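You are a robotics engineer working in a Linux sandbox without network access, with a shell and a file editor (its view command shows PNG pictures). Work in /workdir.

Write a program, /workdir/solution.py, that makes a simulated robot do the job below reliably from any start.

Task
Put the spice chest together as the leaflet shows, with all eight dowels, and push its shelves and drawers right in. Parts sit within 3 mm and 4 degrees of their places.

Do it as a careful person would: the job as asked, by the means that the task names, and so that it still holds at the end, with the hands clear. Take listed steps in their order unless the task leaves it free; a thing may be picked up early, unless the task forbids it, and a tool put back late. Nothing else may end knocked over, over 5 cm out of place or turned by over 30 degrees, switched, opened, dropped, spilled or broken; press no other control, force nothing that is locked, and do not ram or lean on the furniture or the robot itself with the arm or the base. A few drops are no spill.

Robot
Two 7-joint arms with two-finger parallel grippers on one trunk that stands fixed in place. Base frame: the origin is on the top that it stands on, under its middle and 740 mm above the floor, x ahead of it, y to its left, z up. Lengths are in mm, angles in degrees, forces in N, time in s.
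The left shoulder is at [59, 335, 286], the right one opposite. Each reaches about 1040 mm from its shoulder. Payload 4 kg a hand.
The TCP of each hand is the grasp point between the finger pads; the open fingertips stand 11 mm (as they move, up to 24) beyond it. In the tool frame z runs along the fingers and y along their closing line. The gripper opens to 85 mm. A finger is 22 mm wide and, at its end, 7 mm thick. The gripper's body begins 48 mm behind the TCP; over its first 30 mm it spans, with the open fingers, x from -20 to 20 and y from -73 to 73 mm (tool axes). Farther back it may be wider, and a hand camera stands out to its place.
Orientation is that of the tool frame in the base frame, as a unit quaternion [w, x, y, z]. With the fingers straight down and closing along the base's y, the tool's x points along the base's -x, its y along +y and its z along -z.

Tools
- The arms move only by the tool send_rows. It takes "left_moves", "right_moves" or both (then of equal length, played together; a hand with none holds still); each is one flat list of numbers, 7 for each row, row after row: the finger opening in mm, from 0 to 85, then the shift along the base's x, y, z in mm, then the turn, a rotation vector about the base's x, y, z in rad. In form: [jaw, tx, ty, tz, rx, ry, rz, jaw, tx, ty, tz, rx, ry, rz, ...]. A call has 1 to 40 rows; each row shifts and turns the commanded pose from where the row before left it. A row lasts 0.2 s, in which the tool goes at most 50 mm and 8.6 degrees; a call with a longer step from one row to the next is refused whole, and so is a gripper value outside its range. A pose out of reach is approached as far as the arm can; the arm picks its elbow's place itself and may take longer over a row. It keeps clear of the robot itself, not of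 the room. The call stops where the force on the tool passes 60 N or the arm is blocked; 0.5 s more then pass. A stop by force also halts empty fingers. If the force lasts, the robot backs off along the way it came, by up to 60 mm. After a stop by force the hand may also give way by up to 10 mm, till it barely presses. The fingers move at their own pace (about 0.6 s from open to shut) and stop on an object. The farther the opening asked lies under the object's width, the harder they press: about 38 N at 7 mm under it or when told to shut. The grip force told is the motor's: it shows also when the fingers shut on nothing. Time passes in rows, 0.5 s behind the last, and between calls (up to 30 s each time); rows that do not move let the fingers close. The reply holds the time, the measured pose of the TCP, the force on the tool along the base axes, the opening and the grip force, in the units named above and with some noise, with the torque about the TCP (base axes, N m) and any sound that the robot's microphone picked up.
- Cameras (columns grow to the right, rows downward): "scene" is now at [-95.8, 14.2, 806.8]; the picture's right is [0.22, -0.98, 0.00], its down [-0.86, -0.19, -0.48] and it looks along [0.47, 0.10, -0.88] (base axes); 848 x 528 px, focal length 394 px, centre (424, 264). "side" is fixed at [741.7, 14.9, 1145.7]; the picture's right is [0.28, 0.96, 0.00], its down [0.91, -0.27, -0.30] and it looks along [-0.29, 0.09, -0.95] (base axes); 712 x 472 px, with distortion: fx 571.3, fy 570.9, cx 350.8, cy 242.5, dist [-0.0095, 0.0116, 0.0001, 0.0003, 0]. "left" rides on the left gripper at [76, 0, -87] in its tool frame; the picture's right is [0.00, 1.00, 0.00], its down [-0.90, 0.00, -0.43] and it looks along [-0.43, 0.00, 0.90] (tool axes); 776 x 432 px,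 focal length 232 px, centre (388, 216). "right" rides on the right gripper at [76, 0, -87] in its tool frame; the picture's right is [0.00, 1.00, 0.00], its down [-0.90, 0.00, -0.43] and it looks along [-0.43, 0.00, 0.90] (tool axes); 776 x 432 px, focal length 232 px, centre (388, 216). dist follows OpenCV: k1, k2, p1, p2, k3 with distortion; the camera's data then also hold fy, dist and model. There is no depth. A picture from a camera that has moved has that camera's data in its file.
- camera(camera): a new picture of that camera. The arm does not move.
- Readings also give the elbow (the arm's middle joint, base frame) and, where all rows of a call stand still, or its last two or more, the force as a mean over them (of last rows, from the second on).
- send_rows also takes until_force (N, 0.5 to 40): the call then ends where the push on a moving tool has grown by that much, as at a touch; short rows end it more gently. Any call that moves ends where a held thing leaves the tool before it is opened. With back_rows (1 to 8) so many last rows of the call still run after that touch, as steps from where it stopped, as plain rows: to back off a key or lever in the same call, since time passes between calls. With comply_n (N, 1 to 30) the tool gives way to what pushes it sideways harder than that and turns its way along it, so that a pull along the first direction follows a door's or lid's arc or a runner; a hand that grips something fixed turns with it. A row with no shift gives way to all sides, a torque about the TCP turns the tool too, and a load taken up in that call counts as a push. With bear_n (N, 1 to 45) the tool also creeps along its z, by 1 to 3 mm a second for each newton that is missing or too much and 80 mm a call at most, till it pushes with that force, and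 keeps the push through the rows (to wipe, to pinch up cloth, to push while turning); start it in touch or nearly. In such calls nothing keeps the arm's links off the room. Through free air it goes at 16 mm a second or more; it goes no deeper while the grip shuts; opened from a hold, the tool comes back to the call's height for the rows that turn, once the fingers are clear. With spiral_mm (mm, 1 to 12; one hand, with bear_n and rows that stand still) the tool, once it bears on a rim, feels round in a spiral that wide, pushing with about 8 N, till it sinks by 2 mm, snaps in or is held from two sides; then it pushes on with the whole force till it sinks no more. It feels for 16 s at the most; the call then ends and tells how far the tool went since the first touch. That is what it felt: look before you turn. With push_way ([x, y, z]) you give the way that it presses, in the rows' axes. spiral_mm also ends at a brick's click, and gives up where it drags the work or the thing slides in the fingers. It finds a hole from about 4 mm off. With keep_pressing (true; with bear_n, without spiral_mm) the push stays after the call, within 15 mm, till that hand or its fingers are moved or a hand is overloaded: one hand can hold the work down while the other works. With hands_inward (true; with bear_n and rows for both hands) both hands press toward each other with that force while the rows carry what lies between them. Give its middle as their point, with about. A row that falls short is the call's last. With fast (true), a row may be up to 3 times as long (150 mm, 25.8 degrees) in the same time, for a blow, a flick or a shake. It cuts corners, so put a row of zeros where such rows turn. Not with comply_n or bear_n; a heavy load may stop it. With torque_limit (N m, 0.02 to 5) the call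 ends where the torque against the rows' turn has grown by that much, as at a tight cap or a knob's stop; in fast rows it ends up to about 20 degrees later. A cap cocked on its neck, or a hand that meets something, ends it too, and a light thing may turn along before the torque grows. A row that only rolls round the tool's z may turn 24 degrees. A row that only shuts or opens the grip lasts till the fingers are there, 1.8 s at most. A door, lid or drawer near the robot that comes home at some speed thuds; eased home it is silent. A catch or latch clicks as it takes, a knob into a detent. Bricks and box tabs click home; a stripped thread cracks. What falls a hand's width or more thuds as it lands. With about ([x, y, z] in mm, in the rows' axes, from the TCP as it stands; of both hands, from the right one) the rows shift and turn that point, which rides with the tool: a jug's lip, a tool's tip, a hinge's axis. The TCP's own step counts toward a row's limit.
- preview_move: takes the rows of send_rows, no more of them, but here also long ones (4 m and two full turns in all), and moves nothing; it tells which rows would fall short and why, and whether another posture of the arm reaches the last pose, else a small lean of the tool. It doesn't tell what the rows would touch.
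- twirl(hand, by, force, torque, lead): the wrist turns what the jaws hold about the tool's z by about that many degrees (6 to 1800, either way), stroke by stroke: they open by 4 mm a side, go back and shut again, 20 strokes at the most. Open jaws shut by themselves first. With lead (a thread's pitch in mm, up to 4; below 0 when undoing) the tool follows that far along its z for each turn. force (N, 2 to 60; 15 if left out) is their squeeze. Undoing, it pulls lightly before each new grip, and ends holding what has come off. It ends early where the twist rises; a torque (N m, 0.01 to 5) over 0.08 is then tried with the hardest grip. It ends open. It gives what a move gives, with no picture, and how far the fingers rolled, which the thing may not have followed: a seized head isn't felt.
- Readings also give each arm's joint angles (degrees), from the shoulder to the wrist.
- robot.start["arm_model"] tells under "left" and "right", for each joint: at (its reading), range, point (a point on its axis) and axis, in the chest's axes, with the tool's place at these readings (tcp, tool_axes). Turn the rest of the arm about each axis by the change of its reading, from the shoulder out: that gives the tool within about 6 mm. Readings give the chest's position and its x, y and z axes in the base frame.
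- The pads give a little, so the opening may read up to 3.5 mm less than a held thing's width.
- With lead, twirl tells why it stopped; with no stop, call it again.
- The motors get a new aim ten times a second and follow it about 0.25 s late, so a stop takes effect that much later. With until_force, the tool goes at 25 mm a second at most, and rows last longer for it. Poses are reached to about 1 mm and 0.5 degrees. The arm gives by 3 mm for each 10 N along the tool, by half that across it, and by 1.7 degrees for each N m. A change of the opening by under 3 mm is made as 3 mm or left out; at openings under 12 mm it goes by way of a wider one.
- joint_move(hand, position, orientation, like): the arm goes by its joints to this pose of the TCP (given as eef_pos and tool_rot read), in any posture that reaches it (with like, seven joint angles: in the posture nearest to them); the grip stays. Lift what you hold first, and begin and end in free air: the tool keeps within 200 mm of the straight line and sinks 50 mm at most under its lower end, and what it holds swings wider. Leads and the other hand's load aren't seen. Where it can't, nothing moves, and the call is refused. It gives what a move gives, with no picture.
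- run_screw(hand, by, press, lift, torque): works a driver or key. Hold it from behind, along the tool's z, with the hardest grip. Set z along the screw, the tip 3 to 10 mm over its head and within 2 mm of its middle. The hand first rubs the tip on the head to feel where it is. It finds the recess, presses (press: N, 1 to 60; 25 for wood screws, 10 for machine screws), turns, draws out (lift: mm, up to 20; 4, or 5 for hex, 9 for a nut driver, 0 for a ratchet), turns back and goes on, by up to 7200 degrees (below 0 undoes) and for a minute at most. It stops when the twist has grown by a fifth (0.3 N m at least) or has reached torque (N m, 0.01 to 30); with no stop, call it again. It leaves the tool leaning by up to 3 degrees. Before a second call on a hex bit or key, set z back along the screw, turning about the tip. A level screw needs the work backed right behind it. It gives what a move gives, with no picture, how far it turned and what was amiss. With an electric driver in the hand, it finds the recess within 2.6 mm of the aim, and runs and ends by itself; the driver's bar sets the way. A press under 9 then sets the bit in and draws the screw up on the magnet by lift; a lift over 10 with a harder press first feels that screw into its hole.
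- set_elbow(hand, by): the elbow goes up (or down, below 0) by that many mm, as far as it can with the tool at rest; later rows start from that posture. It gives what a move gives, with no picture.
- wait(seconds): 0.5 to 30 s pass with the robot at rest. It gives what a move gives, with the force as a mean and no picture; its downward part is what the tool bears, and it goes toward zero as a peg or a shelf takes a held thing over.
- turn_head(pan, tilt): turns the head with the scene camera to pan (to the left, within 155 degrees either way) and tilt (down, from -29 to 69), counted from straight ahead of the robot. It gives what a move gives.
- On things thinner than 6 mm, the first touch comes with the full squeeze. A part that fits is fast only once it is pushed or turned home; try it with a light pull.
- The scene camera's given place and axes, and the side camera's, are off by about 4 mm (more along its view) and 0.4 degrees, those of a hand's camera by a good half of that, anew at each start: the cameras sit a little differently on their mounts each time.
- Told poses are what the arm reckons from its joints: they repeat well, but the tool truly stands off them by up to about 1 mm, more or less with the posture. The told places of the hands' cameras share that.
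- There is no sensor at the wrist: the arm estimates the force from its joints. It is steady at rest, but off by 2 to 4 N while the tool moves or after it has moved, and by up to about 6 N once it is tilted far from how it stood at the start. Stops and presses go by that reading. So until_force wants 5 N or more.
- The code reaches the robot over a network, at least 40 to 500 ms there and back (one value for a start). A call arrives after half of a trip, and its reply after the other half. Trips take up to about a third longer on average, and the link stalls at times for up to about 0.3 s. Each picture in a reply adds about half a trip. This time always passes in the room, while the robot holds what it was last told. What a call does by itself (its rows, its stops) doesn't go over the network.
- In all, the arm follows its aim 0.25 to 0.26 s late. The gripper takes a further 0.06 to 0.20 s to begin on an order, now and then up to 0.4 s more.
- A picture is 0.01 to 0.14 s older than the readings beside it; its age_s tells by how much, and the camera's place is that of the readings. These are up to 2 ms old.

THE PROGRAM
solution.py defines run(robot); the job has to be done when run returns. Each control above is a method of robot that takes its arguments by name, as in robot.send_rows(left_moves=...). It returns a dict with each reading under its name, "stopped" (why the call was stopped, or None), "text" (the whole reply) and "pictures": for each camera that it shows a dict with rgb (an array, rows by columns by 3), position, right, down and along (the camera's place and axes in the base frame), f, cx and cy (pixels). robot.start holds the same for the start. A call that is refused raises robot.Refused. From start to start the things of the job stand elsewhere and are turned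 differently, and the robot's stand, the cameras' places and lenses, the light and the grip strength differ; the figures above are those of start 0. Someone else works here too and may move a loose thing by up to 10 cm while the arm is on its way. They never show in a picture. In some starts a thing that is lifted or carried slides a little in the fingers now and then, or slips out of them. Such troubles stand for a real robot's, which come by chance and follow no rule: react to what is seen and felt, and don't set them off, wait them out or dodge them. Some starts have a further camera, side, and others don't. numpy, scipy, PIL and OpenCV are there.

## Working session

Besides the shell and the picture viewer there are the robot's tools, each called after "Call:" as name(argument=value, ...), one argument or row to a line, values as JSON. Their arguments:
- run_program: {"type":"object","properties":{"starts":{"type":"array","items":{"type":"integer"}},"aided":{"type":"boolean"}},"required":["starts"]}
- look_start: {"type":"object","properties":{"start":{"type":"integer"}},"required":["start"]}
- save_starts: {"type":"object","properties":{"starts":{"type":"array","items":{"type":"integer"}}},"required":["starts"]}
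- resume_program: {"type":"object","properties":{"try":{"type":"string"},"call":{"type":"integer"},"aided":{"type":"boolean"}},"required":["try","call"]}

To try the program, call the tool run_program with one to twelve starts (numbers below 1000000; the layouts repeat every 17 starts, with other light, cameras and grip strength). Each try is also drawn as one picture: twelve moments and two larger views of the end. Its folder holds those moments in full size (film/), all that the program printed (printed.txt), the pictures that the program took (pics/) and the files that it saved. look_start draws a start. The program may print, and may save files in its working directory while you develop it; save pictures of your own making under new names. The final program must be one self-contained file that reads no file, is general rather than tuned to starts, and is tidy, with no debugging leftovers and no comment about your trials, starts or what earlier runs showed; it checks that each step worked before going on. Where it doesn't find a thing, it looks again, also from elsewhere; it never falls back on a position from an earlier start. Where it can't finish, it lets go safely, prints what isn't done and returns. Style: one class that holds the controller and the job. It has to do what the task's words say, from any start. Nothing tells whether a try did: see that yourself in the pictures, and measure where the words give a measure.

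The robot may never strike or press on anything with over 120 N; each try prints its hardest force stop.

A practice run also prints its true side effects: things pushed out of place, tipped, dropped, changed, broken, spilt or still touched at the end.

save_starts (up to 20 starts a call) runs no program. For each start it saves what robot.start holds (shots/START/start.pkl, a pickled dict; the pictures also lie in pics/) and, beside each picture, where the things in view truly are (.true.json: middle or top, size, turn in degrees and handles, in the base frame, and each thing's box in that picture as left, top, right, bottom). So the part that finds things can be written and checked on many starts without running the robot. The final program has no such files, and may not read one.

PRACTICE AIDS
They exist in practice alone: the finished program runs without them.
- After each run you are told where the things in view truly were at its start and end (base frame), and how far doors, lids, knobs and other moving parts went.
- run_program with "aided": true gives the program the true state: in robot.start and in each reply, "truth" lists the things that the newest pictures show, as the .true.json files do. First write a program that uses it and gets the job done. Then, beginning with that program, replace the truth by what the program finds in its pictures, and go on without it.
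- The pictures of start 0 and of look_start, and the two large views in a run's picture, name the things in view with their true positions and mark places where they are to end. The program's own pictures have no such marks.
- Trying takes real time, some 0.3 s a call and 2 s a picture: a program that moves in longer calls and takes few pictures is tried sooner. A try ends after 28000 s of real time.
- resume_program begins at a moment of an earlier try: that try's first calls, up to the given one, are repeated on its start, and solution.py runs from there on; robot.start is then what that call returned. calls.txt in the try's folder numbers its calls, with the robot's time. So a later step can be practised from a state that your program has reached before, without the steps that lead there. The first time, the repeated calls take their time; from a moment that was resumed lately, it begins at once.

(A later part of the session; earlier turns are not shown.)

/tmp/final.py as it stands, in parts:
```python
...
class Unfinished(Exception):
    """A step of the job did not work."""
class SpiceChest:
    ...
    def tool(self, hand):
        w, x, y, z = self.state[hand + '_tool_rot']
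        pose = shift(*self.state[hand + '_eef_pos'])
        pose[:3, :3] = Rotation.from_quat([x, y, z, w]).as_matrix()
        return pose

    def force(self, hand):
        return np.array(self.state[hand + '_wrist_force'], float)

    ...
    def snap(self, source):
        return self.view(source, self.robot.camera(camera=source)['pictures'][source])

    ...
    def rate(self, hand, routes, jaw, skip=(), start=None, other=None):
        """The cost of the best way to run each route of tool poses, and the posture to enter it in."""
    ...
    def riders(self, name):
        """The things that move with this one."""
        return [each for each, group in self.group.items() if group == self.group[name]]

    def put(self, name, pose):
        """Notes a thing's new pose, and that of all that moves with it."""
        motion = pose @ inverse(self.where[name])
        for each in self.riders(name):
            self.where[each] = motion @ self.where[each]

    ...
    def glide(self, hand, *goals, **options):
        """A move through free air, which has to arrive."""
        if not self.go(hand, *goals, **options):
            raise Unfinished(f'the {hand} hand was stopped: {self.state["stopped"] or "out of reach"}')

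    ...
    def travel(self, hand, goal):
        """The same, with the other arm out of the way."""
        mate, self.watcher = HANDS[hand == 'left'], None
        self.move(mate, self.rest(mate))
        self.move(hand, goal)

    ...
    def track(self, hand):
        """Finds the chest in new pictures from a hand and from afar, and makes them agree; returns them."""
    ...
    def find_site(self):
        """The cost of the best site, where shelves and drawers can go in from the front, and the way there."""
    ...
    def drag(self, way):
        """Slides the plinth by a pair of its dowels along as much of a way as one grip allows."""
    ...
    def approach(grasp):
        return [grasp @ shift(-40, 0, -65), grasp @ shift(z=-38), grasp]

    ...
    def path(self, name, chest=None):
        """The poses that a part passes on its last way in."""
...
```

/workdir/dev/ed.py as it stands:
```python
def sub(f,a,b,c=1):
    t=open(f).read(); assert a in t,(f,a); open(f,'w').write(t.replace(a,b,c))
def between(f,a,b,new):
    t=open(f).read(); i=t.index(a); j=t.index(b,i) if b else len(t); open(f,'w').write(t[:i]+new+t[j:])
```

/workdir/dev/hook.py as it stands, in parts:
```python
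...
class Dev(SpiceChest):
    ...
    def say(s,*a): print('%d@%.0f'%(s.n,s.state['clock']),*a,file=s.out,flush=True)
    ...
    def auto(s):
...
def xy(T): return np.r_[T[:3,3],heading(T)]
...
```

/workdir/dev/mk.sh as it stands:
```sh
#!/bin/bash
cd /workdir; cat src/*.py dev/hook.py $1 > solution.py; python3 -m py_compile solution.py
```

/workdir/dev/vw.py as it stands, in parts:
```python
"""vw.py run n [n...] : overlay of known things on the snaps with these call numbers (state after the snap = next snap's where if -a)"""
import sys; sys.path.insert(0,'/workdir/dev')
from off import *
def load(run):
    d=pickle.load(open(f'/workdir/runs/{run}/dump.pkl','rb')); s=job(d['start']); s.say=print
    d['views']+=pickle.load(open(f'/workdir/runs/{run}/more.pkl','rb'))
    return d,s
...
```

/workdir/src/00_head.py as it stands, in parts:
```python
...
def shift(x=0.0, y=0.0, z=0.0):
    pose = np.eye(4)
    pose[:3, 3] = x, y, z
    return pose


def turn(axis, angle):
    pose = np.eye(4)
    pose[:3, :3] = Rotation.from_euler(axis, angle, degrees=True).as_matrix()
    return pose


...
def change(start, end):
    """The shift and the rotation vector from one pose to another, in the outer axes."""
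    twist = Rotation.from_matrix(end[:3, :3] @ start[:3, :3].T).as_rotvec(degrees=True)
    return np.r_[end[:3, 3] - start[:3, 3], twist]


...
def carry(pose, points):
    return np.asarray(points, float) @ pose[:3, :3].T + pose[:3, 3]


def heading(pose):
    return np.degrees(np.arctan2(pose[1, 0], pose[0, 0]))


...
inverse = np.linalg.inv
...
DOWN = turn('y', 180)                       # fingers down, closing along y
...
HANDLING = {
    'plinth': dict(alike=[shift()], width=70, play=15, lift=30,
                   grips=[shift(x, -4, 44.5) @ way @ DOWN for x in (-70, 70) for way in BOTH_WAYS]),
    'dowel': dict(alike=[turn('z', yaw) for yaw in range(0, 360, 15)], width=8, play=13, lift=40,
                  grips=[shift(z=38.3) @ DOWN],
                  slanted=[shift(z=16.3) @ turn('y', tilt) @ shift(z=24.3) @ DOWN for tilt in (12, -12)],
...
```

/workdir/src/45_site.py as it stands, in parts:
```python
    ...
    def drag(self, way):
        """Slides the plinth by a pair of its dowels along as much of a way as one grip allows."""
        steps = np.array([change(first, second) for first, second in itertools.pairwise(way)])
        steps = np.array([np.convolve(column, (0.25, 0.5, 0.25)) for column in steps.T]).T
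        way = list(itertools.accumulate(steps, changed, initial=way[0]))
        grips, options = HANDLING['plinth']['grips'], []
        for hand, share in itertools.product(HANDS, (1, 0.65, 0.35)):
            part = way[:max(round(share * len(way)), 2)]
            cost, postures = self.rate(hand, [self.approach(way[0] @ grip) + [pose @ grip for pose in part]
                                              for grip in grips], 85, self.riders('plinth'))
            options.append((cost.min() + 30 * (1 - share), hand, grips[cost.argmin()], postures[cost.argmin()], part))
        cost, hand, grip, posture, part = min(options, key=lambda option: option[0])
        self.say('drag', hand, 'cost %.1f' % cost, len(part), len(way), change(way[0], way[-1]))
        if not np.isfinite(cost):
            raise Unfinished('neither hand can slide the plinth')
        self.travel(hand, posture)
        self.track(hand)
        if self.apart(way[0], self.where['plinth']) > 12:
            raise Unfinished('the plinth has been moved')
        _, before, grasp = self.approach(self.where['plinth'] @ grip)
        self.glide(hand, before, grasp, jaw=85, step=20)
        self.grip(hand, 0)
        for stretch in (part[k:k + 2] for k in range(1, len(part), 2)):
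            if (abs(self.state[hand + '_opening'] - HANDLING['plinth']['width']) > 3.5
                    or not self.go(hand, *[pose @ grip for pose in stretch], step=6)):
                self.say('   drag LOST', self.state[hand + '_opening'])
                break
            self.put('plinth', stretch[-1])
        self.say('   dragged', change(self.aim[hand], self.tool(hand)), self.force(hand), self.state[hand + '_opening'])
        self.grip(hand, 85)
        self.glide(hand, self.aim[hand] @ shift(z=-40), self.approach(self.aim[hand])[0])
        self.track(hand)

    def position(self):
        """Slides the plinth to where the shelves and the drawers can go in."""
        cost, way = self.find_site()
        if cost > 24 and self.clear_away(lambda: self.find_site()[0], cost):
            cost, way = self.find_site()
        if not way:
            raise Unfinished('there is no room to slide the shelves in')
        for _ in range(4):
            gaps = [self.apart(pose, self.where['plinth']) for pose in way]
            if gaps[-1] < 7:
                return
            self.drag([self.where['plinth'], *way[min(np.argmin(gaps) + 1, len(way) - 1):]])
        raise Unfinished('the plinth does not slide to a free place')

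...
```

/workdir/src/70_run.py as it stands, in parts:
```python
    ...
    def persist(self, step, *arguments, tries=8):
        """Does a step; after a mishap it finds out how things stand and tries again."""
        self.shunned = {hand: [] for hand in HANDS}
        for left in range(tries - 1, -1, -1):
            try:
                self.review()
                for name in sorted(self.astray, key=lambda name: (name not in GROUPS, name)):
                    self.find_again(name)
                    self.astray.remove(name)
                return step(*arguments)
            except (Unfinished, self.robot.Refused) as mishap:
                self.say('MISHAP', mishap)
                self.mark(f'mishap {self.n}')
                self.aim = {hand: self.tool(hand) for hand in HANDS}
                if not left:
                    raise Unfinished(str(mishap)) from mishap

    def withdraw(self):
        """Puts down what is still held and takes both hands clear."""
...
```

```bash
cd /workdir; head -40 runs/046_start104/log.txt | cut -c1-170; grep -c . runs/046_start104/log.txt; grep "MISHAP\|STOP\|LOST" runs/046_start104/log.txt runs/045_start101/log.txt | cut -c1-200
```

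```text
205@310 restored /workdir/runs/044_start104/log.txt dowel 4 of the plinth 0.20000000000000018
206@310 sites [inf 23. 26. inf inf inf 25. inf inf inf 36. 43. inf inf inf 28. inf 24. inf inf inf 22. inf inf inf 27. inf inf 18.]
206@310 drag right cost 3.7 25 25 [-100.  110.    0.   -0.   -0. -165.]
209@344    sight plinth right 0.83 92 [0.1  0.09 0.25 0.1 ]
209@344    register scene 0.93 231 [ 0.01 -0.39  0.94 -0.01  0.01  0.01]
214@357    drag LOST 8.0
214@357    dragged [ 2.09  1.93  6.46  0.48 -0.17 -0.07] [0.7 3.3 7.4] 8.0
218@360    sight plinth right 0.28 96 [ 24.19 -25.68  -0.     3.86]
218@360    sight plinth scene 0.34 231 [ 10.89 -15.25  -0.06  12.8 ]
218@360    sight plinth right 0.28 96 [ 24.19 -25.68  -0.     3.86]
218@360 MISHAP the chest is not where it was
218@360 MARK mishap 218
226@370    sight plinth right 0.21 512 [ 10.07 -24.37   0.33   4.95]
226@370    seek ['plinth'] [1.42 0.75 0.7  0.66]
226@370 sites [23. inf inf inf 24. 23. 32. inf inf inf inf 24. inf inf inf inf inf inf 31. inf 18. 23. inf inf inf 25. 24.]
226@370 drag right cost 1.5 23 23 [-120.   140.     0.    -0.    -0.  -142.5]
229@404    sight plinth right 0.85 92 [ 0.07  0.09  0.17 -0.04]
229@404    register scene 0.96 229 [ 0.14 -0.08  0.33 -0.02  0.01  0.  ]
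239@424    drag LOST 8.0
239@424    dragged [ 1.94  1.52  5.6   0.18 -0.14 -0.09] [ 3.9 -0.2  8.7] 8.0
243@428    sight plinth right 0.19 94 [-25.35 -20.41  -0.09   6.96]
243@428    sight plinth scene 0.28 174 [-23.59 -26.26   0.    -0.56]
243@428    sight plinth right 0.19 94 [-25.35 -20.41  -0.09   6.96]
243@428 MISHAP the chest is not where it was
243@428 MARK mishap 243
252@442    sight plinth left 0.21 467 [-25.18 -24.72   0.03   6.61]
252@442    seek ['plinth'] [1.51 0.72 0.72]
252@442 sites [24. inf inf inf inf 20. inf 19. 20. 21. inf 26. 20. inf inf inf 19. 22. inf inf inf inf 21.]
252@442 drag right cost 1.7 20 20 [  30.   90.    0.   -0.   -0. -120.]
256@478    sight plinth right 0.78 92 [-1.01  0.32  0.04 -0.01]
256@478    register scene 0.78 191 [-0.24  0.13  0.01 -0.01 -0.01 -0.01]
262@493    drag LOST 8.0
262@493    dragged [ 7.12  0.04  5.7   0.08 -0.51 -0.35] [ 8.7 -2.6 10.9] 8.0
266@497    sight plinth right 0.21 89 [-21.03   8.59  -0.01  -1.47]
266@497    sight plinth scene 0.29 128 [11.55 -4.69  0.02  8.61]
266@497    sight plinth right 0.21 89 [-21.03   8.59  -0.01  -1.47]
266@497 MISHAP the chest is not where it was
266@497 MARK mishap 266
267@497    seek ['siderack'] [1.81 1.26 1.1  1.01]
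267@497    review siderack 0.42 418 merit 1.81
467
runs/046_start104/log.txt:214@357    drag LOST 8.0
runs/046_start104/log.txt:218@360 MISHAP the chest is not where it was
runs/046_start104/log.txt:239@424    drag LOST 8.0
runs/046_start104/log.txt:243@428 MISHAP the chest is not where it was
runs/046_start104/log.txt:262@493    drag LOST 8.0
runs/046_start104/log.txt:266@497 MISHAP the chest is not where it was
runs/046_start104/log.txt:793@1276 MISHAP the drawer red is not where it was
```

```bash
cd /workdir && sed -n 40,60p runs/046_start104/log.txt | cut -c1-150; cat > /tmp/body_drag.py <<'E'
JAW=0
def body(s):
    s.auto()
    cost,way=s.find_site()
    og,ogrip=s.go,s.grip
    def go(h,*g,**k):
        r=og(h,*g,**k)
        if k.get('step')==6 or k.get('jaw')==JAW:
            s.snap('scene'); t=[t for t in s.htruth if 'plinth' in t['name']][0]
            P=shift(*t['centre'][:2])@turn('z',t['yaw'])
            s.say('  op',s.state[h+'_opening'],s.state[h+'_finger_force'],'z %.1f'%s.tool(h)[2,3],s.force(h),s.state[h+'_ft_torque'],'tool in plinth',xy(inverse(P)@s.tool(h)),t['centre'][2],t['tilt'])
            s.snap(h)
        return r
    s.go=go
    s.grip=lambda h,j: ogrip(h,JAW if j==0 else j)
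    s.drag(way)
E
dev/mk.sh /tmp/body_drag.py
```

```text
267@497    review siderack 0.42 418 merit 1.81
276@515    sight plinth right 0.10 479 [ 1.93 -1.09 -0.17  1.39]
276@515    seek ['plinth'] [1.31 0.68 0.57]
276@515 sites [27. inf inf inf inf inf inf inf 24. 22. inf 22. inf 25. inf 21. 23. 24. inf inf 34. inf inf inf inf inf 33.]
276@515 drag right cost 0.4 12 12 [-30.  60.   0.   0.   0. -15.]
279@547    sight plinth right 0.79 200 [ 0.03 -0.25 -0.03 -0.13]
279@547    register scene 0.97 103 [ 0.28 -0.08 -0.3  -0.    0.01  0.  ]
287@563    dragged [ 0.73 -0.11  0.5  -0.07  0.09  0.42] [ 3.2 -2.7  2.2] 68.9
291@566    sight plinth right 0.83 200 [0.41 0.08 0.3  0.16]
291@566    register scene 0.91 152 [-0.42 -0.49 -0.26  0.01 -0.02 -0.  ]
291@566 MARK making room before the plinth
292@566    seek ['siderack'] [1.81 1.26 1.11 0.86]
292@566    review siderack 0.37 418 merit 1.82
292@566 take side left right cost 3.1 16
294@571    sight side left right 0.78 253 [-8.38  2.27 -0.06  1.6 ]
294@571    refine side left 0.99 80 [-0.01  0.15 -0.3  -0.01  0.    0.15]
296@575    sight side left right 0.83 197 [-0.2   0.18 -0.04 -0.01]
296@575    refine side left 0.99 82 [ 0.01  0.15  0.14  0.02  0.01 -0.09]
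302@587 watch left 15.8 [ 80.  55. 180. 330.] 0.809380886059046
304@590    register watcher 0.92 69 [-0.02  0.58 -0.24 -0.01 -0.01  0.01]
304@590 MARK side left brought
```

Call:
resume_program(
  try="044_start104",
  call=205,
  aided=true,
)

```text
start 104: the program ran to its end; ended at 363 s after 20 calls; force stops 0; side effects: none; picture: runs/047_start104/film.png
truly, at the start (base frame, mm): chest plinth middle [426.0, 67.0, 13.0], turned -129.0 degrees; chest side middle [148.0, 29.0, 82.0], turned 46.0 degrees; chest side middle [199.0, 81.0, 82.0], turned -134.0 degrees; chest back middle [99.0, -102.0, 82.0], turned 26.0 degrees; chest shelf middle [151.0, -210.0, 62.0], turned 26.0 degrees; chest shelf middle [126.0, -158.0, 62.0], turned 26.0 degrees; fluted dowel middle [428.0, -159.0, 26.0], turned 47.0 degrees; fluted dowel middle [453.0, -133.0, 26.0], turned 47.0 degrees; fluted dowel middle [477.0, -106.0, 26.0], turned 47.0 degrees; fluted dowel middle [502.0, -80.0, 26.0], turned 47.0 degrees; fluted dowel middle [396.0, -129.0, 26.0], turned 47.0 degrees; fluted dowel middle [420.0, -103.0, 26.0], turned 47.0 degrees; fluted dowel middle [445.0, -76.0, 26.0], turned 47.0 degrees; fluted dowel middle [469.0, -50.0, 26.0], turned 47.0 degrees; chest top middle [699.0, 469.0, 27.0], turned -121.0 degrees; spice drawer middle [781.0, 291.0, 21.0], turned 123.0 degrees
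truly, at the end (base frame, mm): chest plinth middle [442.0, 36.0, 13.0], turned -152.0 degrees; chest side middle [148.0, 29.0, 82.0], turned 46.0 degrees; chest side middle [199.0, 81.0, 82.0], turned -134.0 degrees; chest back middle [99.0, -102.0, 82.0], turned 26.0 degrees; chest shelf middle [151.0, -210.0, 62.0], turned 26.0 degrees; chest shelf middle [126.0, -158.0, 62.0], turned 26.0 degrees; fluted dowel middle [488.0, 99.0, 28.0], turned 78.0 degrees; fluted dowel middle [517.0, 45.0, 28.0], turned 19.0 degrees; fluted dowel middle [364.0, 34.0, 28.0], turned 42.0 degrees; fluted dowel middle [393.0, -21.0, 28.0], turned 43.0 degrees; fluted dowel middle [396.0, -129.0, 26.0], turned 47.0 degrees; fluted dowel middle [420.0, -103.0, 26.0], turned 47.0 degrees; fluted dowel middle [445.0, -77.0, 26.0], turned 47.0 degrees; fluted dowel middle [469.0, -50.0, 26.0], turned 47.0 degrees; chest top middle [699.0, 469.0, 27.0], turned -121.0 degrees; spice drawer middle [781.0, 291.0, 21.0], turned 123.0 degrees
FAILED Unfinished('the chest is not where it was')
```

```bash
cd /workdir; cat runs/047_start104/log.txt | cut -c1-170 | head -30
```

```text
205@310 restored /workdir/runs/044_start104/log.txt dowel 4 of the plinth 0.20000000000000018
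205@310 sites [inf 23. 26. inf inf inf 25. inf inf inf 36. 43. inf inf inf 28. inf 24. inf inf inf 22. inf inf inf 27. inf inf 18.]
205@310 drag right cost 3.7 25 25 [-100.  110.    0.   -0.   -0. -165.]
208@344    sight plinth right 0.80 92 [ 0.09 -0.06  0.1   0.09]
208@344    register scene 0.94 231 [ 0.05 -0.3   0.83 -0.01  0.01  0.01]
211@352   op 67.2 41.5 z 46.4 [ 0.1 -0.4  2.5] [-0.03, 0.01, 0.37] tool in plinth [-69.63  -4.27  46.4    0.08] 13.0 0
214@354   op 67.2 40.5 z 46.5 [-1.7  2.1  3.6] [-0.13, 0.11, 0.2] tool in plinth [-69.36  -3.03  46.5   -2.1 ] 13.0 0
217@356   op 66.8 41.1 z 46.7 [-1.8  2.9  3.8] [-0.29, -0.06, 0.16] tool in plinth [-69.54  -4.36  46.7   -7.29] 13.0 0
220@359   op 8.0 40.5 z 50.5 [0.  0.6 8.2] [-0.01, 0.05, 0.15] tool in plinth [-68.54 -34.34  50.5  -14.56] 13.0 0
221@359    drag LOST 8.0
221@359    dragged [ 1.09  1.43  6.36  0.48 -0.17 -0.07] [0.  0.6 8.2] 8.0
225@363    sight plinth right 0.25 95 [ 23.37 -22.79  -0.18   1.3 ]
225@363    sight plinth scene 0.38 230 [ 11.16 -18.04  -0.12  13.76]
225@363    sight plinth right 0.25 95 [ 23.37 -22.79  -0.18   1.3 ]
225@363 Traceback (most recent call last):
  File "solution.py", line 2105, in run
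    try: body(s)
         ~~~~^^^
  File "solution.py", line 2124, in body
    s.drag(way)
    ~~~~~~^^^^^
  File "solution.py", line 1378, in drag
    self.track(hand)
    ~~~~~~~~~~^^^^^^
  File "solution.py", line 1010, in track
    raise Unfinished('the chest is not where it was')
<run_path>.Unfinished: the chest is not where it was
```

```bash
cd /workdir && sed -i 's/^JAW=0/JAW=68/' /tmp/body_drag.py && dev/mk.sh /tmp/body_drag.py
```

```text
(no output)
```

Call:
resume_program(
  try="044_start104",
  call=205,
  aided=true,
)

```text
start 104: the program ran to its end; ended at 380 s after 47 calls; force stops 0; side effects: none; picture: runs/048_start104/film.png
truly, at the start (base frame, mm): chest plinth middle [426.0, 67.0, 13.0], turned -129.0 degrees; chest side middle [148.0, 29.0, 82.0], turned 46.0 degrees; chest side middle [199.0, 81.0, 82.0], turned -134.0 degrees; chest back middle [99.0, -102.0, 82.0], turned 26.0 degrees; chest shelf middle [151.0, -210.0, 62.0], turned 26.0 degrees; chest shelf middle [126.0, -158.0, 62.0], turned 26.0 degrees; fluted dowel middle [428.0, -159.0, 26.0], turned 47.0 degrees; fluted dowel middle [453.0, -133.0, 26.0], turned 47.0 degrees; fluted dowel middle [477.0, -106.0, 26.0], turned 47.0 degrees; fluted dowel middle [502.0, -80.0, 26.0], turned 47.0 degrees; fluted dowel middle [396.0, -129.0, 26.0], turned 47.0 degrees; fluted dowel middle [420.0, -103.0, 26.0], turned 47.0 degrees; fluted dowel middle [445.0, -76.0, 26.0], turned 47.0 degrees; fluted dowel middle [469.0, -50.0, 26.0], turned 47.0 degrees; chest top middle [699.0, 469.0, 27.0], turned -121.0 degrees; spice drawer middle [781.0, 291.0, 21.0], turned 123.0 degrees
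truly, at the end (base frame, mm): chest plinth middle [350.0, 23.0, 13.0], turned -101.0 degrees; chest side middle [148.0, 29.0, 82.0], turned 46.0 degrees; chest side middle [199.0, 81.0, 82.0], turned -134.0 degrees; chest back middle [99.0, -102.0, 82.0], turned 26.0 degrees; chest shelf middle [151.0, -210.0, 62.0], turned 26.0 degrees; chest shelf middle [126.0, -158.0, 62.0], turned 26.0 degrees; fluted dowel middle [329.0, 98.0, 28.0], turned 124.0 degrees; fluted dowel middle [389.0, 86.0, 28.0], turned 79.0 degrees; fluted dowel middle [302.0, -39.0, 28.0], turned 93.0 degrees; fluted dowel middle [363.0, -51.0, 28.0], turned 94.0 degrees; fluted dowel middle [396.0, -130.0, 26.0], turned 45.0 degrees; fluted dowel middle [421.0, -105.0, 26.0], turned 45.0 degrees; fluted dowel middle [447.0, -79.0, 26.0], turned 45.0 degrees; fluted dowel middle [472.0, -53.0, 26.0], turned 46.0 degrees; chest top middle [699.0, 469.0, 27.0], turned -121.0 degrees; spice drawer middle [781.0, 291.0, 21.0], turned 123.0 degrees
FAILED Unfinished('the chest is not where it was')
```

```bash
cd /workdir; cat runs/048_start104/log.txt | cut -c1-170 | sed -n 6,26p
```

```text
211@348   op 69.3 2.8 z 44.9 [0.9 0.7 0.1] [-0.13, 0.03, 0.28] tool in plinth [-69.76  -4.12  44.9    0.18] 13.0 0
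214@350   op 68.9 2.9 z 44.6 [-2.2  1.5  1.4] [-0.15, 0.14, 0.2] tool in plinth [-69.47  -4.29  44.6   -4.42] 13.0 0
217@352   op 68.2 0.8 z 44.8 [-1.4  2.4  0.3] [-0.03, -0.16, 0.16] tool in plinth [-66.72  -4.81  44.8  -12.51] 13.0 0
220@354   op 68.2 0.0 z 43.9 [-0.4  1.6 -2.7] [-0.24, 0.04, 0.16] tool in plinth [-62.31  -4.49  43.9  -25.67] 13.0 0
223@356   op 68.2 0.3 z 44.7 [-1.8  2.5 -0.6] [0.02, 0.06, -0.01] tool in plinth [-58.69  -5.11  44.7  -38.6 ] 13.0 0
226@358   op 68.9 1.3 z 45.0 [0.9 2.7 0.2] [-0.05, 0.3, -0.04] tool in plinth [-52.19  -7.84  45.   -49.55] 13.0 0
229@360   op 68.2 0.6 z 44.4 [2.9 1.  0.2] [0.0, 0.18, -0.01] tool in plinth [-41.48 -23.41  44.4  -65.47] 13.0 0
232@363   op 68.9 1.0 z 44.8 [2.3 4.4 0.9] [-0.22, 0.1, 0.14] tool in plinth [-40.05 -32.33  44.8  -82.52] 13.0 0
235@365   op 68.2 1.1 z 44.6 [2.3 2.3 1.2] [-0.01, 0.04, 0.26] tool in plinth [-37.93 -33.44  44.6  -99.49] 13.0 0
238@368   op 68.2 0.5 z 44.3 [ 0.9  1.8 -0.3] [-0.44, 0.07, 0.04] tool in plinth [ -41.01  -46.67   44.3  -121.68] 13.0 0
241@371   op 68.2 0.3 z 45.0 [ 1.9  0.4 -0.6] [0.08, 0.05, 0.13] tool in plinth [ -50.46  -58.89   45.   -149.46] 13.0 0
244@374   op 68.2 0.2 z 44.7 [ 2.3 -1.1  1. ] [0.22, 0.23, 0.04] tool in plinth [ -65.45  -65.79   44.7  -177.26] 13.0 0
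247@376   op 68.2 0.6 z 44.3 [ 1.  -0.9 -0.4] [0.04, -0.08, 0.15] tool in plinth [-77.33 -64.95  44.3  167.01] 13.0 0
248@376    dragged [ 0.12  0.05  0.16 -0.06  0.1   0.  ] [ 1.  -0.9 -0.4] 68.2
252@379    sight plinth right 0.18 92 [ 0.35 -0.07  0.01 -0.47]
252@379    sight plinth scene 0.16 174 [-15.9   24.75   0.02   0.08]
252@379    sight plinth right 0.18 92 [ 0.35 -0.07  0.01 -0.47]
252@379 Traceback (most recent call last):
  File "solution.py", line 2105, in run
    try: body(s)
         ~~~~^^^
```

```bash
cd /workdir && sed -i 's/^JAW=68/JAW=65/' /tmp/body_drag.py && dev/mk.sh /tmp/body_drag.py
```

```text
(no output)
```

Call:
resume_program(
  try="044_start104",
  call=205,
  aided=true,
)

```text
start 104: the program ran to its end; ended at 358 s after 20 calls; force stops 0; side effects: none; picture: runs/049_start104/film.png
truly, at the start (base frame, mm): chest plinth middle [426.0, 67.0, 13.0], turned -129.0 degrees; chest side middle [148.0, 29.0, 82.0], turned 46.0 degrees; chest side middle [199.0, 81.0, 82.0], turned -134.0 degrees; chest back middle [99.0, -102.0, 82.0], turned 26.0 degrees; chest shelf middle [151.0, -210.0, 62.0], turned 26.0 degrees; chest shelf middle [126.0, -158.0, 62.0], turned 26.0 degrees; fluted dowel middle [428.0, -159.0, 26.0], turned 47.0 degrees; fluted dowel middle [453.0, -133.0, 26.0], turned 47.0 degrees; fluted dowel middle [477.0, -106.0, 26.0], turned 47.0 degrees; fluted dowel middle [502.0, -80.0, 26.0], turned 47.0 degrees; fluted dowel middle [396.0, -129.0, 26.0], turned 47.0 degrees; fluted dowel middle [420.0, -103.0, 26.0], turned 47.0 degrees; fluted dowel middle [445.0, -76.0, 26.0], turned 47.0 degrees; fluted dowel middle [469.0, -50.0, 26.0], turned 47.0 degrees; chest top middle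 [699.0, 469.0, 27.0], turned -121.0 degrees; spice drawer middle [781.0, 291.0, 21.0], turned 123.0 degrees
truly, at the end (base frame, mm): chest plinth middle [438.0, 54.0, 13.0], turned -143.0 degrees; chest side middle [148.0, 29.0, 82.0], turned 46.0 degrees; chest side middle [199.0, 81.0, 82.0], turned -134.0 degrees; chest back middle [99.0, -102.0, 82.0], turned 26.0 degrees; chest shelf middle [151.0, -210.0, 62.0], turned 26.0 degrees; chest shelf middle [126.0, -158.0, 62.0], turned 26.0 degrees; fluted dowel middle [473.0, 124.0, 28.0], turned 83.0 degrees; fluted dowel middle [510.0, 75.0, 28.0], turned 36.0 degrees; fluted dowel middle [362.0, 40.0, 28.0], turned 52.0 degrees; fluted dowel middle [399.0, -10.0, 28.0], turned 52.0 degrees; fluted dowel middle [396.0, -129.0, 26.0], turned 47.0 degrees; fluted dowel middle [420.0, -103.0, 26.0], turned 47.0 degrees; fluted dowel middle [445.0, -77.0, 26.0], turned 47.0 degrees; fluted dowel middle [469.0, -50.0, 26.0], turned 47.0 degrees; chest top middle [699.0, 469.0, 27.0], turned -121.0 degrees; spice drawer middle [781.0, 291.0, 21.0], turned 123.0 degrees
FAILED Unfinished('the chest is not where it was')
```

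```bash
cd /workdir; cat runs/049_start104/log.txt | cut -c1-170 | sed -n 6,22p
```

```text
211@348   op 68.2 9.7 z 45.7 [-0.5  1.6  1.2] [-0.2, 0.08, 0.11] tool in plinth [-69.77  -4.26  45.7    0.03] 13.0 0
214@350   op 68.9 10.5 z 44.2 [-1.7  1.8  1.1] [-0.12, 0.04, 0.08] tool in plinth [-69.33  -3.81  44.2   -3.42] 13.0 0
217@352   op 67.2 6.2 z 45.1 [-1.7  1.9  0.9] [-0.09, 0.1, 0.18] tool in plinth [-67.88  -4.66  45.1  -11.76] 13.0 0
220@354   op 65.5 0.3 z 44.9 [-0.6  2.1 -2.7] [-0.16, 0.08, 0.14] tool in plinth [-64.09  -5.79  44.9  -23.45] 13.0 0
221@354    drag LOST 65.5
221@354    dragged [ 0.39  0.13  0.76  0.25 -0.2   0.04] [-0.6  2.1 -2.7] 65.5
225@357    sight plinth right 0.22 94 [14.99 -3.73  0.12  8.53]
225@357    sight plinth scene 0.37 232 [  5.17 -12.59  -0.11   8.62]
225@357    sight plinth right 0.22 94 [14.99 -3.73  0.12  8.53]
225@357 Traceback (most recent call last):
  File "solution.py", line 2105, in run
    try: body(s)
         ~~~~^^^
  File "solution.py", line 2124, in body
    s.drag(way)
    ~~~~~~^^^^^
  File "solution.py", line 1378, in drag
```

```bash
cd /workdir && cat > /tmp/body_drag2.py <<'E'
def body(s):
    s.auto()
    cost,way=s.find_site()
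    steps = np.array([change(first, second) for first, second in itertools.pairwise(way)])
    steps = np.array([np.convolve(column, (0.25, 0.5, 0.25)) for column in steps.T]).T
    way = list(itertools.accumulate(steps, changed, initial=way[0]))
    h='right'; grips=[shift(z=7.5)@g for g in HANDLING['plinth']['grips']]
    cost, postures = s.rate(h, [s.approach(way[0] @ grip) + [pose @ grip for pose in way] for grip in grips], 85, s.riders('plinth'))
    grip=grips[cost.argmin()]; s.travel(h,postures[cost.argmin()]); s.track(h)
    _, before, grasp = s.approach(s.where['plinth'] @ grip)
    s.glide(h, before, grasp, jaw=24, step=20)
    def rep():
        s.snap('scene'); t=[t for t in s.htruth if 'plinth' in t['name']][0]
        P=shift(*t['centre'][:2])@turn('z',t['yaw'])
        s.say('  op',s.state[h+'_opening'],s.state[h+'_finger_force'],'z %.1f'%s.tool(h)[2,3],s.force(h),s.state[h+'_ft_torque'],'tool in plinth',xy(inverse(P)@s.tool(h)),t['centre'][2],t['tilt'])
    s.grip(h,55); rep(); s.snap(h)
    for stretch in (way[k:k + 2] for k in range(1, len(way), 2)):
        s.go(h, *[pose @ grip for pose in stretch], step=6); rep(); s.put('plinth',stretch[-1])
    s.snap(h)
    s.grip(h,24); rep()
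    s.glide(h, s.aim[h] @ shift(z=-40), s.approach(s.aim[h])[0]); rep()
E
dev/mk.sh /tmp/body_drag2.py
```

```text
(no output)
```

Call:
resume_program(
  try="044_start104",
  call=205,
  aided=true,
)

```text
start 104: the program ran to its end; ended at 377 s after 36 calls; force stops 0; side effects: none; picture: runs/050_start104/film.png
truly, at the start (base frame, mm): chest plinth middle [426.0, 67.0, 13.0], turned -129.0 degrees; chest side middle [148.0, 29.0, 82.0], turned 46.0 degrees; chest side middle [199.0, 81.0, 82.0], turned -134.0 degrees; chest back middle [99.0, -102.0, 82.0], turned 26.0 degrees; chest shelf middle [151.0, -210.0, 62.0], turned 26.0 degrees; chest shelf middle [126.0, -158.0, 62.0], turned 26.0 degrees; fluted dowel middle [428.0, -159.0, 26.0], turned 47.0 degrees; fluted dowel middle [453.0, -133.0, 26.0], turned 47.0 degrees; fluted dowel middle [477.0, -106.0, 26.0], turned 47.0 degrees; fluted dowel middle [502.0, -80.0, 26.0], turned 47.0 degrees; fluted dowel middle [396.0, -129.0, 26.0], turned 47.0 degrees; fluted dowel middle [420.0, -103.0, 26.0], turned 47.0 degrees; fluted dowel middle [445.0, -76.0, 26.0], turned 47.0 degrees; fluted dowel middle [469.0, -50.0, 26.0], turned 47.0 degrees; chest top middle [699.0, 469.0, 27.0], turned -121.0 degrees; spice drawer middle [781.0, 291.0, 21.0], turned 123.0 degrees
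truly, at the end (base frame, mm): chest plinth middle [425.0, 58.0, 13.0], turned -134.0 degrees; chest side middle [148.0, 29.0, 82.0], turned 46.0 degrees; chest side middle [199.0, 81.0, 82.0], turned -134.0 degrees; chest back middle [99.0, -102.0, 82.0], turned 26.0 degrees; chest shelf middle [151.0, -210.0, 62.0], turned 26.0 degrees; chest shelf middle [126.0, -158.0, 62.0], turned 26.0 degrees; fluted dowel middle [449.0, 133.0, 28.0], turned 91.0 degrees; fluted dowel middle [493.0, 89.0, 28.0], turned 50.0 degrees; fluted dowel middle [352.0, 32.0, 28.0], turned 61.0 degrees; fluted dowel middle [396.0, -11.0, 28.0], turned 61.0 degrees; fluted dowel middle [396.0, -129.0, 26.0], turned 47.0 degrees; fluted dowel middle [420.0, -103.0, 26.0], turned 47.0 degrees; fluted dowel middle [445.0, -77.0, 26.0], turned 47.0 degrees; fluted dowel middle [469.0, -50.0, 26.0], turned 47.0 degrees; chest top middle [699.0, 469.0, 27.0], turned -121.0 degrees; spice drawer middle [781.0, 291.0, 21.0], turned 123.0 degrees
```

```bash
cd /workdir; cat runs/050_start104/log.txt | cut -c1-170 | sed -n 5,24p
```

```text
211@348   op 56.7 0.2 z 52.1 [ 1.3  0.4 -1. ] [0.13, 0.15, 0.15] tool in plinth [-69.64  -4.41  52.1    0.18] 13.0 0
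214@350   op 56.7 0.1 z 54.3 [-1.9  0.7  3.9] [-0.05, 0.17, 0.14] tool in plinth [-70.46   1.05  54.3   -6.31] 13.0 0
216@352   op 55.6 0.1 z 51.9 [-0.3  0.3  0.6] [-0.06, -0.11, 0.14] tool in plinth [-66.97  18.51  51.9  -20.76] 13.0 0
218@353   op 54.9 0.2 z 51.8 [ 1.   1.  -0.9] [-0.04, 0.13, 0.19] tool in plinth [-62.16  22.42  51.8  -35.56] 13.0 0
220@355   op 54.9 0.1 z 51.9 [ 0.2  0.5 -1.1] [-0.13, 0.04, 0.05] tool in plinth [-56.15  28.17  51.9  -50.37] 13.0 0
222@357   op 55.3 1.0 z 52.4 [ 0.2  3.5 -0.3] [0.02, 0.09, 0.02] tool in plinth [-45.03  31.18  52.4  -64.44] 13.0 0
224@359   op 54.9 0.1 z 52.0 [ 0.5  0.3 -1. ] [0.01, 0.11, 0.05] tool in plinth [-33.73  12.47  52.   -77.47] 13.0 0
226@361   op 54.9 0.0 z 51.8 [ 1.3 -0.9  0.6] [0.36, 0.09, 0.01] tool in plinth [-16.18   0.78  51.8  -92.41] 13.0 0
228@363   op 54.9 0.0 z 52.2 [0.6 1.5 0.5] [-0.15, 0.18, 0.11] tool in plinth [   0.59   -2.63   52.2  -107.44] 13.0 0
230@365   op 54.9 0.0 z 52.2 [0.8 0.  1.6] [0.11, 0.09, 0.25] tool in plinth [  12.09  -28.78   52.2  -122.35] 13.0 0
232@368   op 54.9 0.0 z 52.1 [-0.3  2.1  0. ] [-0.13, -0.17, 0.01] tool in plinth [  27.34  -66.6    52.1  -137.46] 13.0 0
234@370   op 54.9 0.1 z 52.2 [ 1.1  0.5 -0.4] [-0.16, 0.23, 0.1] tool in plinth [  43.31 -103.87   52.2  -152.26] 13.0 0
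236@372   op 54.9 0.1 z 52.6 [-0.9  0.  -1.6] [0.14, -0.13, 0.13] tool in plinth [  48.   -126.72   52.6  -159.92] 13.0 0
239@374   op 24.1 0.2 z 52.4 [-0.9  0.  -1.6] [0.14, -0.13, 0.14] tool in plinth [  48.14 -126.58   52.4  -159.83] 13.0 0
241@376   op 24.1 0.2 z 117.4 [-1.7  1.7 -1.1] [-0.19, -0.07, 0.01] tool in plinth [  85.87 -112.81  117.4  -159.83] 13.0 0
```

```bash
cd /workdir && cat > /tmp/a.py <<'E'
import sys; sys.path.insert(0,'/workdir/dev')
from vw import *
np.set_printoptions(precision=1,suppress=True,linewidth=200)
for run in ('044_start104','046_start104'):
    d,s=load(run); log=d['log']
    for i,r in enumerate(log):
        if abs(r['goal'][2,3]-44.5)<1.5 and 64<r['op']<73 and log[i-1]['op']>80:
            v=[v for v in d['views'] if v['n']<r['n']][-1]
            ops=[]
            for q in log[i:i+14]:
                if q['op']>80: break
                ops.append(q['op'])
            print(run,r['n'],r['h'],change(shift(),inverse(v['where']['plinth'])@r['tool']@DOWN)[[0,1,2,5]],ops)
            P=v['where']['plinth']
            print('     ',[(carry(inverse(P),t['centre']).round(1).tolist(),round(t['yaw']-heading(P))%360,t['tilt']) for t in v['truth'] if 'dowel' in t['name'] and t['centre'][2]>26.5])
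E
python3 /tmp/a.py; grep -B1 "stands out" runs/044_start104/log.txt | cut -c1-200 | head -12
```

```text
044_start104 211 right [ -69.9   -4.2   47.6 -179.8] [67.2, 8.0]
      [([-70.1, -34.5, 27.4], 225, 0), ([-70.8, 26.8, 27.4], 180, 0), ([69.2, -34.9, 28.4], 195, 2), ([69.3, 26.9, 28.4], 195, 0)]
044_start104 258 right [  69.4   -3.8   45.8 -179.9] [68.2, 68.9]
      [([70.4, 35.6, 28.0], 349, 3), ([70.2, -26.1, 28.0], 353, 2), ([-70.0, 35.8, 28.0], 15, 2), ([-69.4, -26.4, 28.0], 15, 0)]
046_start104 211 right [-70.5  -4.2  47.2 179.9] [67.2, 67.2, 66.8, 8.0]
      [([-70.1, -34.5, 27.4], 225, 0), ([-70.8, 26.8, 27.4], 180, 0), ([69.2, -34.9, 28.4], 195, 2), ([69.3, 26.9, 28.4], 195, 0)]
046_start104 231 right [-70.6  -5.1  45.7 179.7] [67.9, 67.9, 67.9, 67.9, 67.9, 67.9, 67.9, 67.5, 8.0]
      [([-70.1, -34.5, 28.0], 228, 1), ([-70.9, 26.4, 28.0], 172, 3), ([69.5, -35.8, 28.0], 194, 2), ([69.6, 26.9, 28.0], 194, 0)]
046_start104 258 right [ -68.7   -3.2   45.9 -180. ] [67.9, 67.9, 67.9, 67.5, 8.0]
      [([-69.4, -34.5, 28.0], 229, 1), ([-68.8, 26.8, 28.0], 168, 3), ([70.3, -35.5, 28.0], 195, 2), ([70.7, 27.2, 28.0], 195, 0)]
046_start104 281 right [ 69.8  -4.   45.  179.9] [68.9, 68.9, 68.9, 68.9, 68.9, 68.9, 68.9]
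      [([-70.0, -34.9, 28.0], 236, 1), ([-69.6, 26.2, 28.0], 167, 3), ([70.3, -35.6, 28.0], 194, 2), ([70.6, 26.5, 28.0], 194, 0)]
90@180       4.8/3 4.9/7 5.0/12 5.3/16 8.0/18 11.5/17 14.2/20 14.2/23 14.3/27 14.3/33 14.4/36 14.4/41 13.9/3 side [0.1 0.3] [-1. -3.]
90@180    stands out -1.0424702729520376
--
127@223       4.4/2 4.6/6 5.2/10 6.5/13 9.8/13 13.8/13 14.3/18 14.3/21 14.4/26 14.4/30 14.4/35 14.5/39 13.9/0 side [-0.4 -0.1] [-2. -0.]
127@223    stands out -0.9957552676893204
--
167@267       5.0/4 5.0/10 5.1/15 7.0/19 7.2/24 9.8/26 13.2/27 15.1/27 15.9/34 15.9/41 15.5/1 side [0.1 0.9] [ 1. -0.]
167@267    stands out -0.4768562388669526
--
204@309       4.9/2 5.2/9 5.4/14 7.3/17 9.0/19 14.0/20 14.1/26 14.2/31 14.2/37 14.3/44 13.6/3 side [-0.5  0.3] [-1. -1.]
204@309    stands out -0.4315267037748729
```

```bash
cd /workdir && sed -n 1,45p src/10_arm.py && cat > /tmp/e.py <<'E'
import sys; sys.path.insert(0,'dev')
from ed import *
sub('src/45_site.py',"""                                              for grip in grips], 85, self.riders('plinth'))
""","""                                              for grip in grips], 85, self.riders('plinth'))
            cost += [12 * self.slack.count(grip[0, 3]) for grip in grips]
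""")
between('src/45_site.py',"        self.grip(hand, 0)\n        for stretch","        self.say('   dragged'",
"""        firm = max(self.grip(hand, 45) - 0.2, HANDLING['plinth']['width'] - 4)
        for stretch in (part[k:k + 2] for k in range(1, len(part), 2)):
            if self.state[hand + '_opening'] < firm or not self.go(hand, *[pose @ grip for pose in stretch], step=6):
                self.say('   drag LOST', grip[0, 3], firm, self.state[hand + '_opening'], self.state[hand + '_finger_force'])
                self.slack.append(grip[0, 3])
                break
            self.put('plinth', stretch[-1])
""")
sub('src/45_site.py',"        for _ in range(4):\n            gaps","        for _ in range(8):\n            gaps")
E
python3 /tmp/e.py
```

```text
class Unfinished(Exception):
    """A step of the job did not work."""


class SpiceChest:
    """The controller of both arms and the job that they do."""

    def __init__(self, robot):
        self.robot = robot
        self.state = robot.start
        self.arms = {hand: self.read_arm(hand) for hand in HANDS}
        for hand, arm in self.arms.items():
            tool, points, axes = self.chain(hand, np.zeros((1, 7)))
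            arm.update(sign=np.sign(axes[0].sum(1)), upright=tool[0, :3, :3], shoulder=points[0, 1])
        self.aim = {hand: self.tool(hand) for hand in HANDS}
        self.jaw = dict.fromkeys(HANDS, 85.0)
        self.mount = {source: np.zeros(6) for source in (*HANDS, 'scene', 'watcher')}
        self.watcher = None
        self.shunned = {hand: [] for hand in HANDS}
        self.bearings = itertools.cycle((0, 8, -8))
        self.chance = np.random.default_rng(0)
        self.where = dict(FIXED)
        self.group = {}
        self.origin = {}
        self.astray, self.fitted = set(), set()
        self.held = dict.fromkeys(HANDS)
        self.outlines = {kind: self.outline(kind) for kind in BOXES}

    # ------------------------------------------------------------------ the arms' geometry

    def read_arm(self, hand):
        model = self.state['arm_model'][hand]
        trunk = np.array(self.state['chest position'])
        axis = unit(np.array(model['axis'], float))
        tool = shift(*(model['tcp'] + trunk))
        tool[:3, :3] = Rotation.from_matrix(np.transpose(model['tool_axes'])).as_matrix()
        return dict(at=np.array(model['at']), point=model['point'] + trunk, axis=axis, tool=tool,
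                    range=np.array(model['range']), cross=np.cross(np.eye(3)[None], axis[:, None]))

    def joints(self, hand):
        return np.array(self.state[hand + '_joint angles'], float)

    def tool(self, hand):
```

```bash
cd /workdir && cat > /tmp/e.py <<'E'
import sys; sys.path.insert(0,'dev')
from ed import *
sub('src/10_arm.py',"""        self.bearings = ""","""        self.slack = []                     # the plinth's pairs of dowels that have begun to turn in the grip
        self.bearings = """)
E
python3 /tmp/e.py; cat > /tmp/body_pos.py <<'E'
def body(s):
    s.auto(); s.persist(s.position)
E
dev/mk.sh /tmp/body_pos.py
```

```text
(no output)
```

Call:
resume_program(
  try="044_start104",
  call=205,
  aided=true,
)

```text
start 104: the program ran to its end; ended at 401 s after 33 calls; force stops 0; side effects: none; picture: runs/051_start104/film.png
truly, at the start (base frame, mm): chest plinth middle [426.0, 67.0, 13.0], turned -129.0 degrees; chest side middle [148.0, 29.0, 82.0], turned 46.0 degrees; chest side middle [199.0, 81.0, 82.0], turned -134.0 degrees; chest back middle [99.0, -102.0, 82.0], turned 26.0 degrees; chest shelf middle [151.0, -210.0, 62.0], turned 26.0 degrees; chest shelf middle [126.0, -158.0, 62.0], turned 26.0 degrees; fluted dowel middle [428.0, -159.0, 26.0], turned 47.0 degrees; fluted dowel middle [453.0, -133.0, 26.0], turned 47.0 degrees; fluted dowel middle [477.0, -106.0, 26.0], turned 47.0 degrees; fluted dowel middle [502.0, -80.0, 26.0], turned 47.0 degrees; fluted dowel middle [396.0, -129.0, 26.0], turned 47.0 degrees; fluted dowel middle [420.0, -103.0, 26.0], turned 47.0 degrees; fluted dowel middle [445.0, -76.0, 26.0], turned 47.0 degrees; fluted dowel middle [469.0, -50.0, 26.0], turned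 47.0 degrees; chest top middle [699.0, 469.0, 27.0], turned -121.0 degrees; spice drawer middle [781.0, 291.0, 21.0], turned 123.0 degrees
truly, at the end (base frame, mm): chest plinth middle [326.0, 176.0, 13.0], turned 68.0 degrees; chest side middle [148.0, 29.0, 82.0], turned 46.0 degrees; chest side middle [199.0, 81.0, 82.0], turned -134.0 degrees; chest back middle [99.0, -102.0, 82.0], turned 26.0 degrees; chest shelf middle [151.0, -210.0, 62.0], turned 26.0 degrees; chest shelf middle [126.0, -158.0, 62.0], turned 26.0 degrees; fluted dowel middle [332.0, 98.0, 28.0], turned -65.0 degrees; fluted dowel middle [275.0, 121.0, 28.0], turned -122.0 degrees; fluted dowel middle [385.0, 227.0, 28.0], turned -101.0 degrees; fluted dowel middle [328.0, 251.0, 28.0], turned -101.0 degrees; fluted dowel middle [396.0, -129.0, 26.0], turned 47.0 degrees; fluted dowel middle [420.0, -103.0, 26.0], turned 47.0 degrees; fluted dowel middle [445.0, -77.0, 26.0], turned 47.0 degrees; fluted dowel middle [469.0, -50.0, 26.0], turned 47.0 degrees; chest top middle [699.0, 469.0, 27.0], turned -121.0 degrees; spice drawer middle [781.0, 291.0, 21.0], turned 123.0 degrees
```

```bash
cd /workdir; grep -v register runs/051_start104/log.txt | cut -c1-170 | head -40
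```

```text
205@310 restored /workdir/runs/044_start104/log.txt dowel 4 of the plinth 0.20000000000000018
206@310 sites [inf 23. 26. inf inf inf 25. inf inf inf 36. 43. inf inf inf 28. inf 24. inf inf inf 22. inf inf inf 27. inf inf 18.]
206@310 drag right cost 3.7 25 25 [-100.  110.    0.   -0.   -0. -165.]
209@344    sight plinth right 0.80 92 [ 0.04 -0.06  0.17  0.14]
213@355    drag LOST -70.0 67.0 66.8 40.5
213@355    dragged [0.41 0.94 2.66 0.33 0.08 0.09] [-1.6  1.6  3.2] 66.8
217@358    sight plinth right 0.79 91 [ 5.22 -6.29  0.02  6.91]
217@358 drag left cost 4.8 23 23 [-105.55  116.08   -0.39   -0.     -0.   -149.41]
221@372    sight plinth left 0.84 90 [ 0.54 -0.3  -0.27  0.06]
234@398    dragged [-0.3   0.54 -0.24 -0.12  0.19  0.32] [ 1.   0.1 -0.3] 68.9
238@400    sight plinth left 0.83 91 [ 1.31 -0.85 -0.24  1.65]
```

```bash
cd /workdir && cat > /tmp/e.py <<'E'
import sys; sys.path.insert(0,'dev')
from ed import *
sub('src/70_run.py',"""                    raise Unfinished(str(mishap)) from mishap
""","""                    raise Unfinished(str(mishap)) from mishap
                print(f'Trying again after {self.state["clock"]:.0f} s: {mishap}.')
""")
E
python3 /tmp/e.py; cat dev/final.py | head -50; python3 dev/final.py; grep -n "say(\|mark(\|show(\|truth\|open(" solution.py | head; cp solution.py /tmp/final_v1.py
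```

```text
"""Builds the final program from src (without the development lines) and lints it."""
import glob,re,ast,sys
src=''.join(open(f).read() for f in sorted(glob.glob('/workdir/src/*.py')))
out=''.join(l for l in src.splitlines(True) if not re.match(r'\s*self\.(say|mark|show)\(',l))
tree=ast.parse(out); assert not re.search(r'self\.(say|mark|show|n)\b',out)
for i,l in enumerate(out.splitlines(),1):
    if len(l)>120: print('long',len(l),l.strip()[:110])
for fn in ast.walk(tree):
    if isinstance(fn,ast.FunctionDef):
        st={n.id for n in ast.walk(fn) if isinstance(n,ast.Name) and isinstance(n.ctx,ast.Store)}|{a.arg for a in fn.args.args}
        ld={n.id for n in ast.walk(fn) if isinstance(n,ast.Name) and isinstance(n.ctx,ast.Load)}
        for v in st-ld-{'_'}: print('unused',fn.name,v)
        if len(re.findall(r'\b'+fn.name+r'\b',out))<2 and fn.name!='__init__': print('never called',fn.name)
for n in tree.body:
    if isinstance(n,ast.Assign):
        for t in ast.walk(n.targets[0]):
            if isinstance(t,ast.Name) and len(re.findall(r'\b'+t.id+r'\b',out))<2: print('unused const',t.id)
open(sys.argv[1] if len(sys.argv)>1 else '/workdir/solution.py','w').write(out); print(len(out.splitlines()),'lines')
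2016 lines
```

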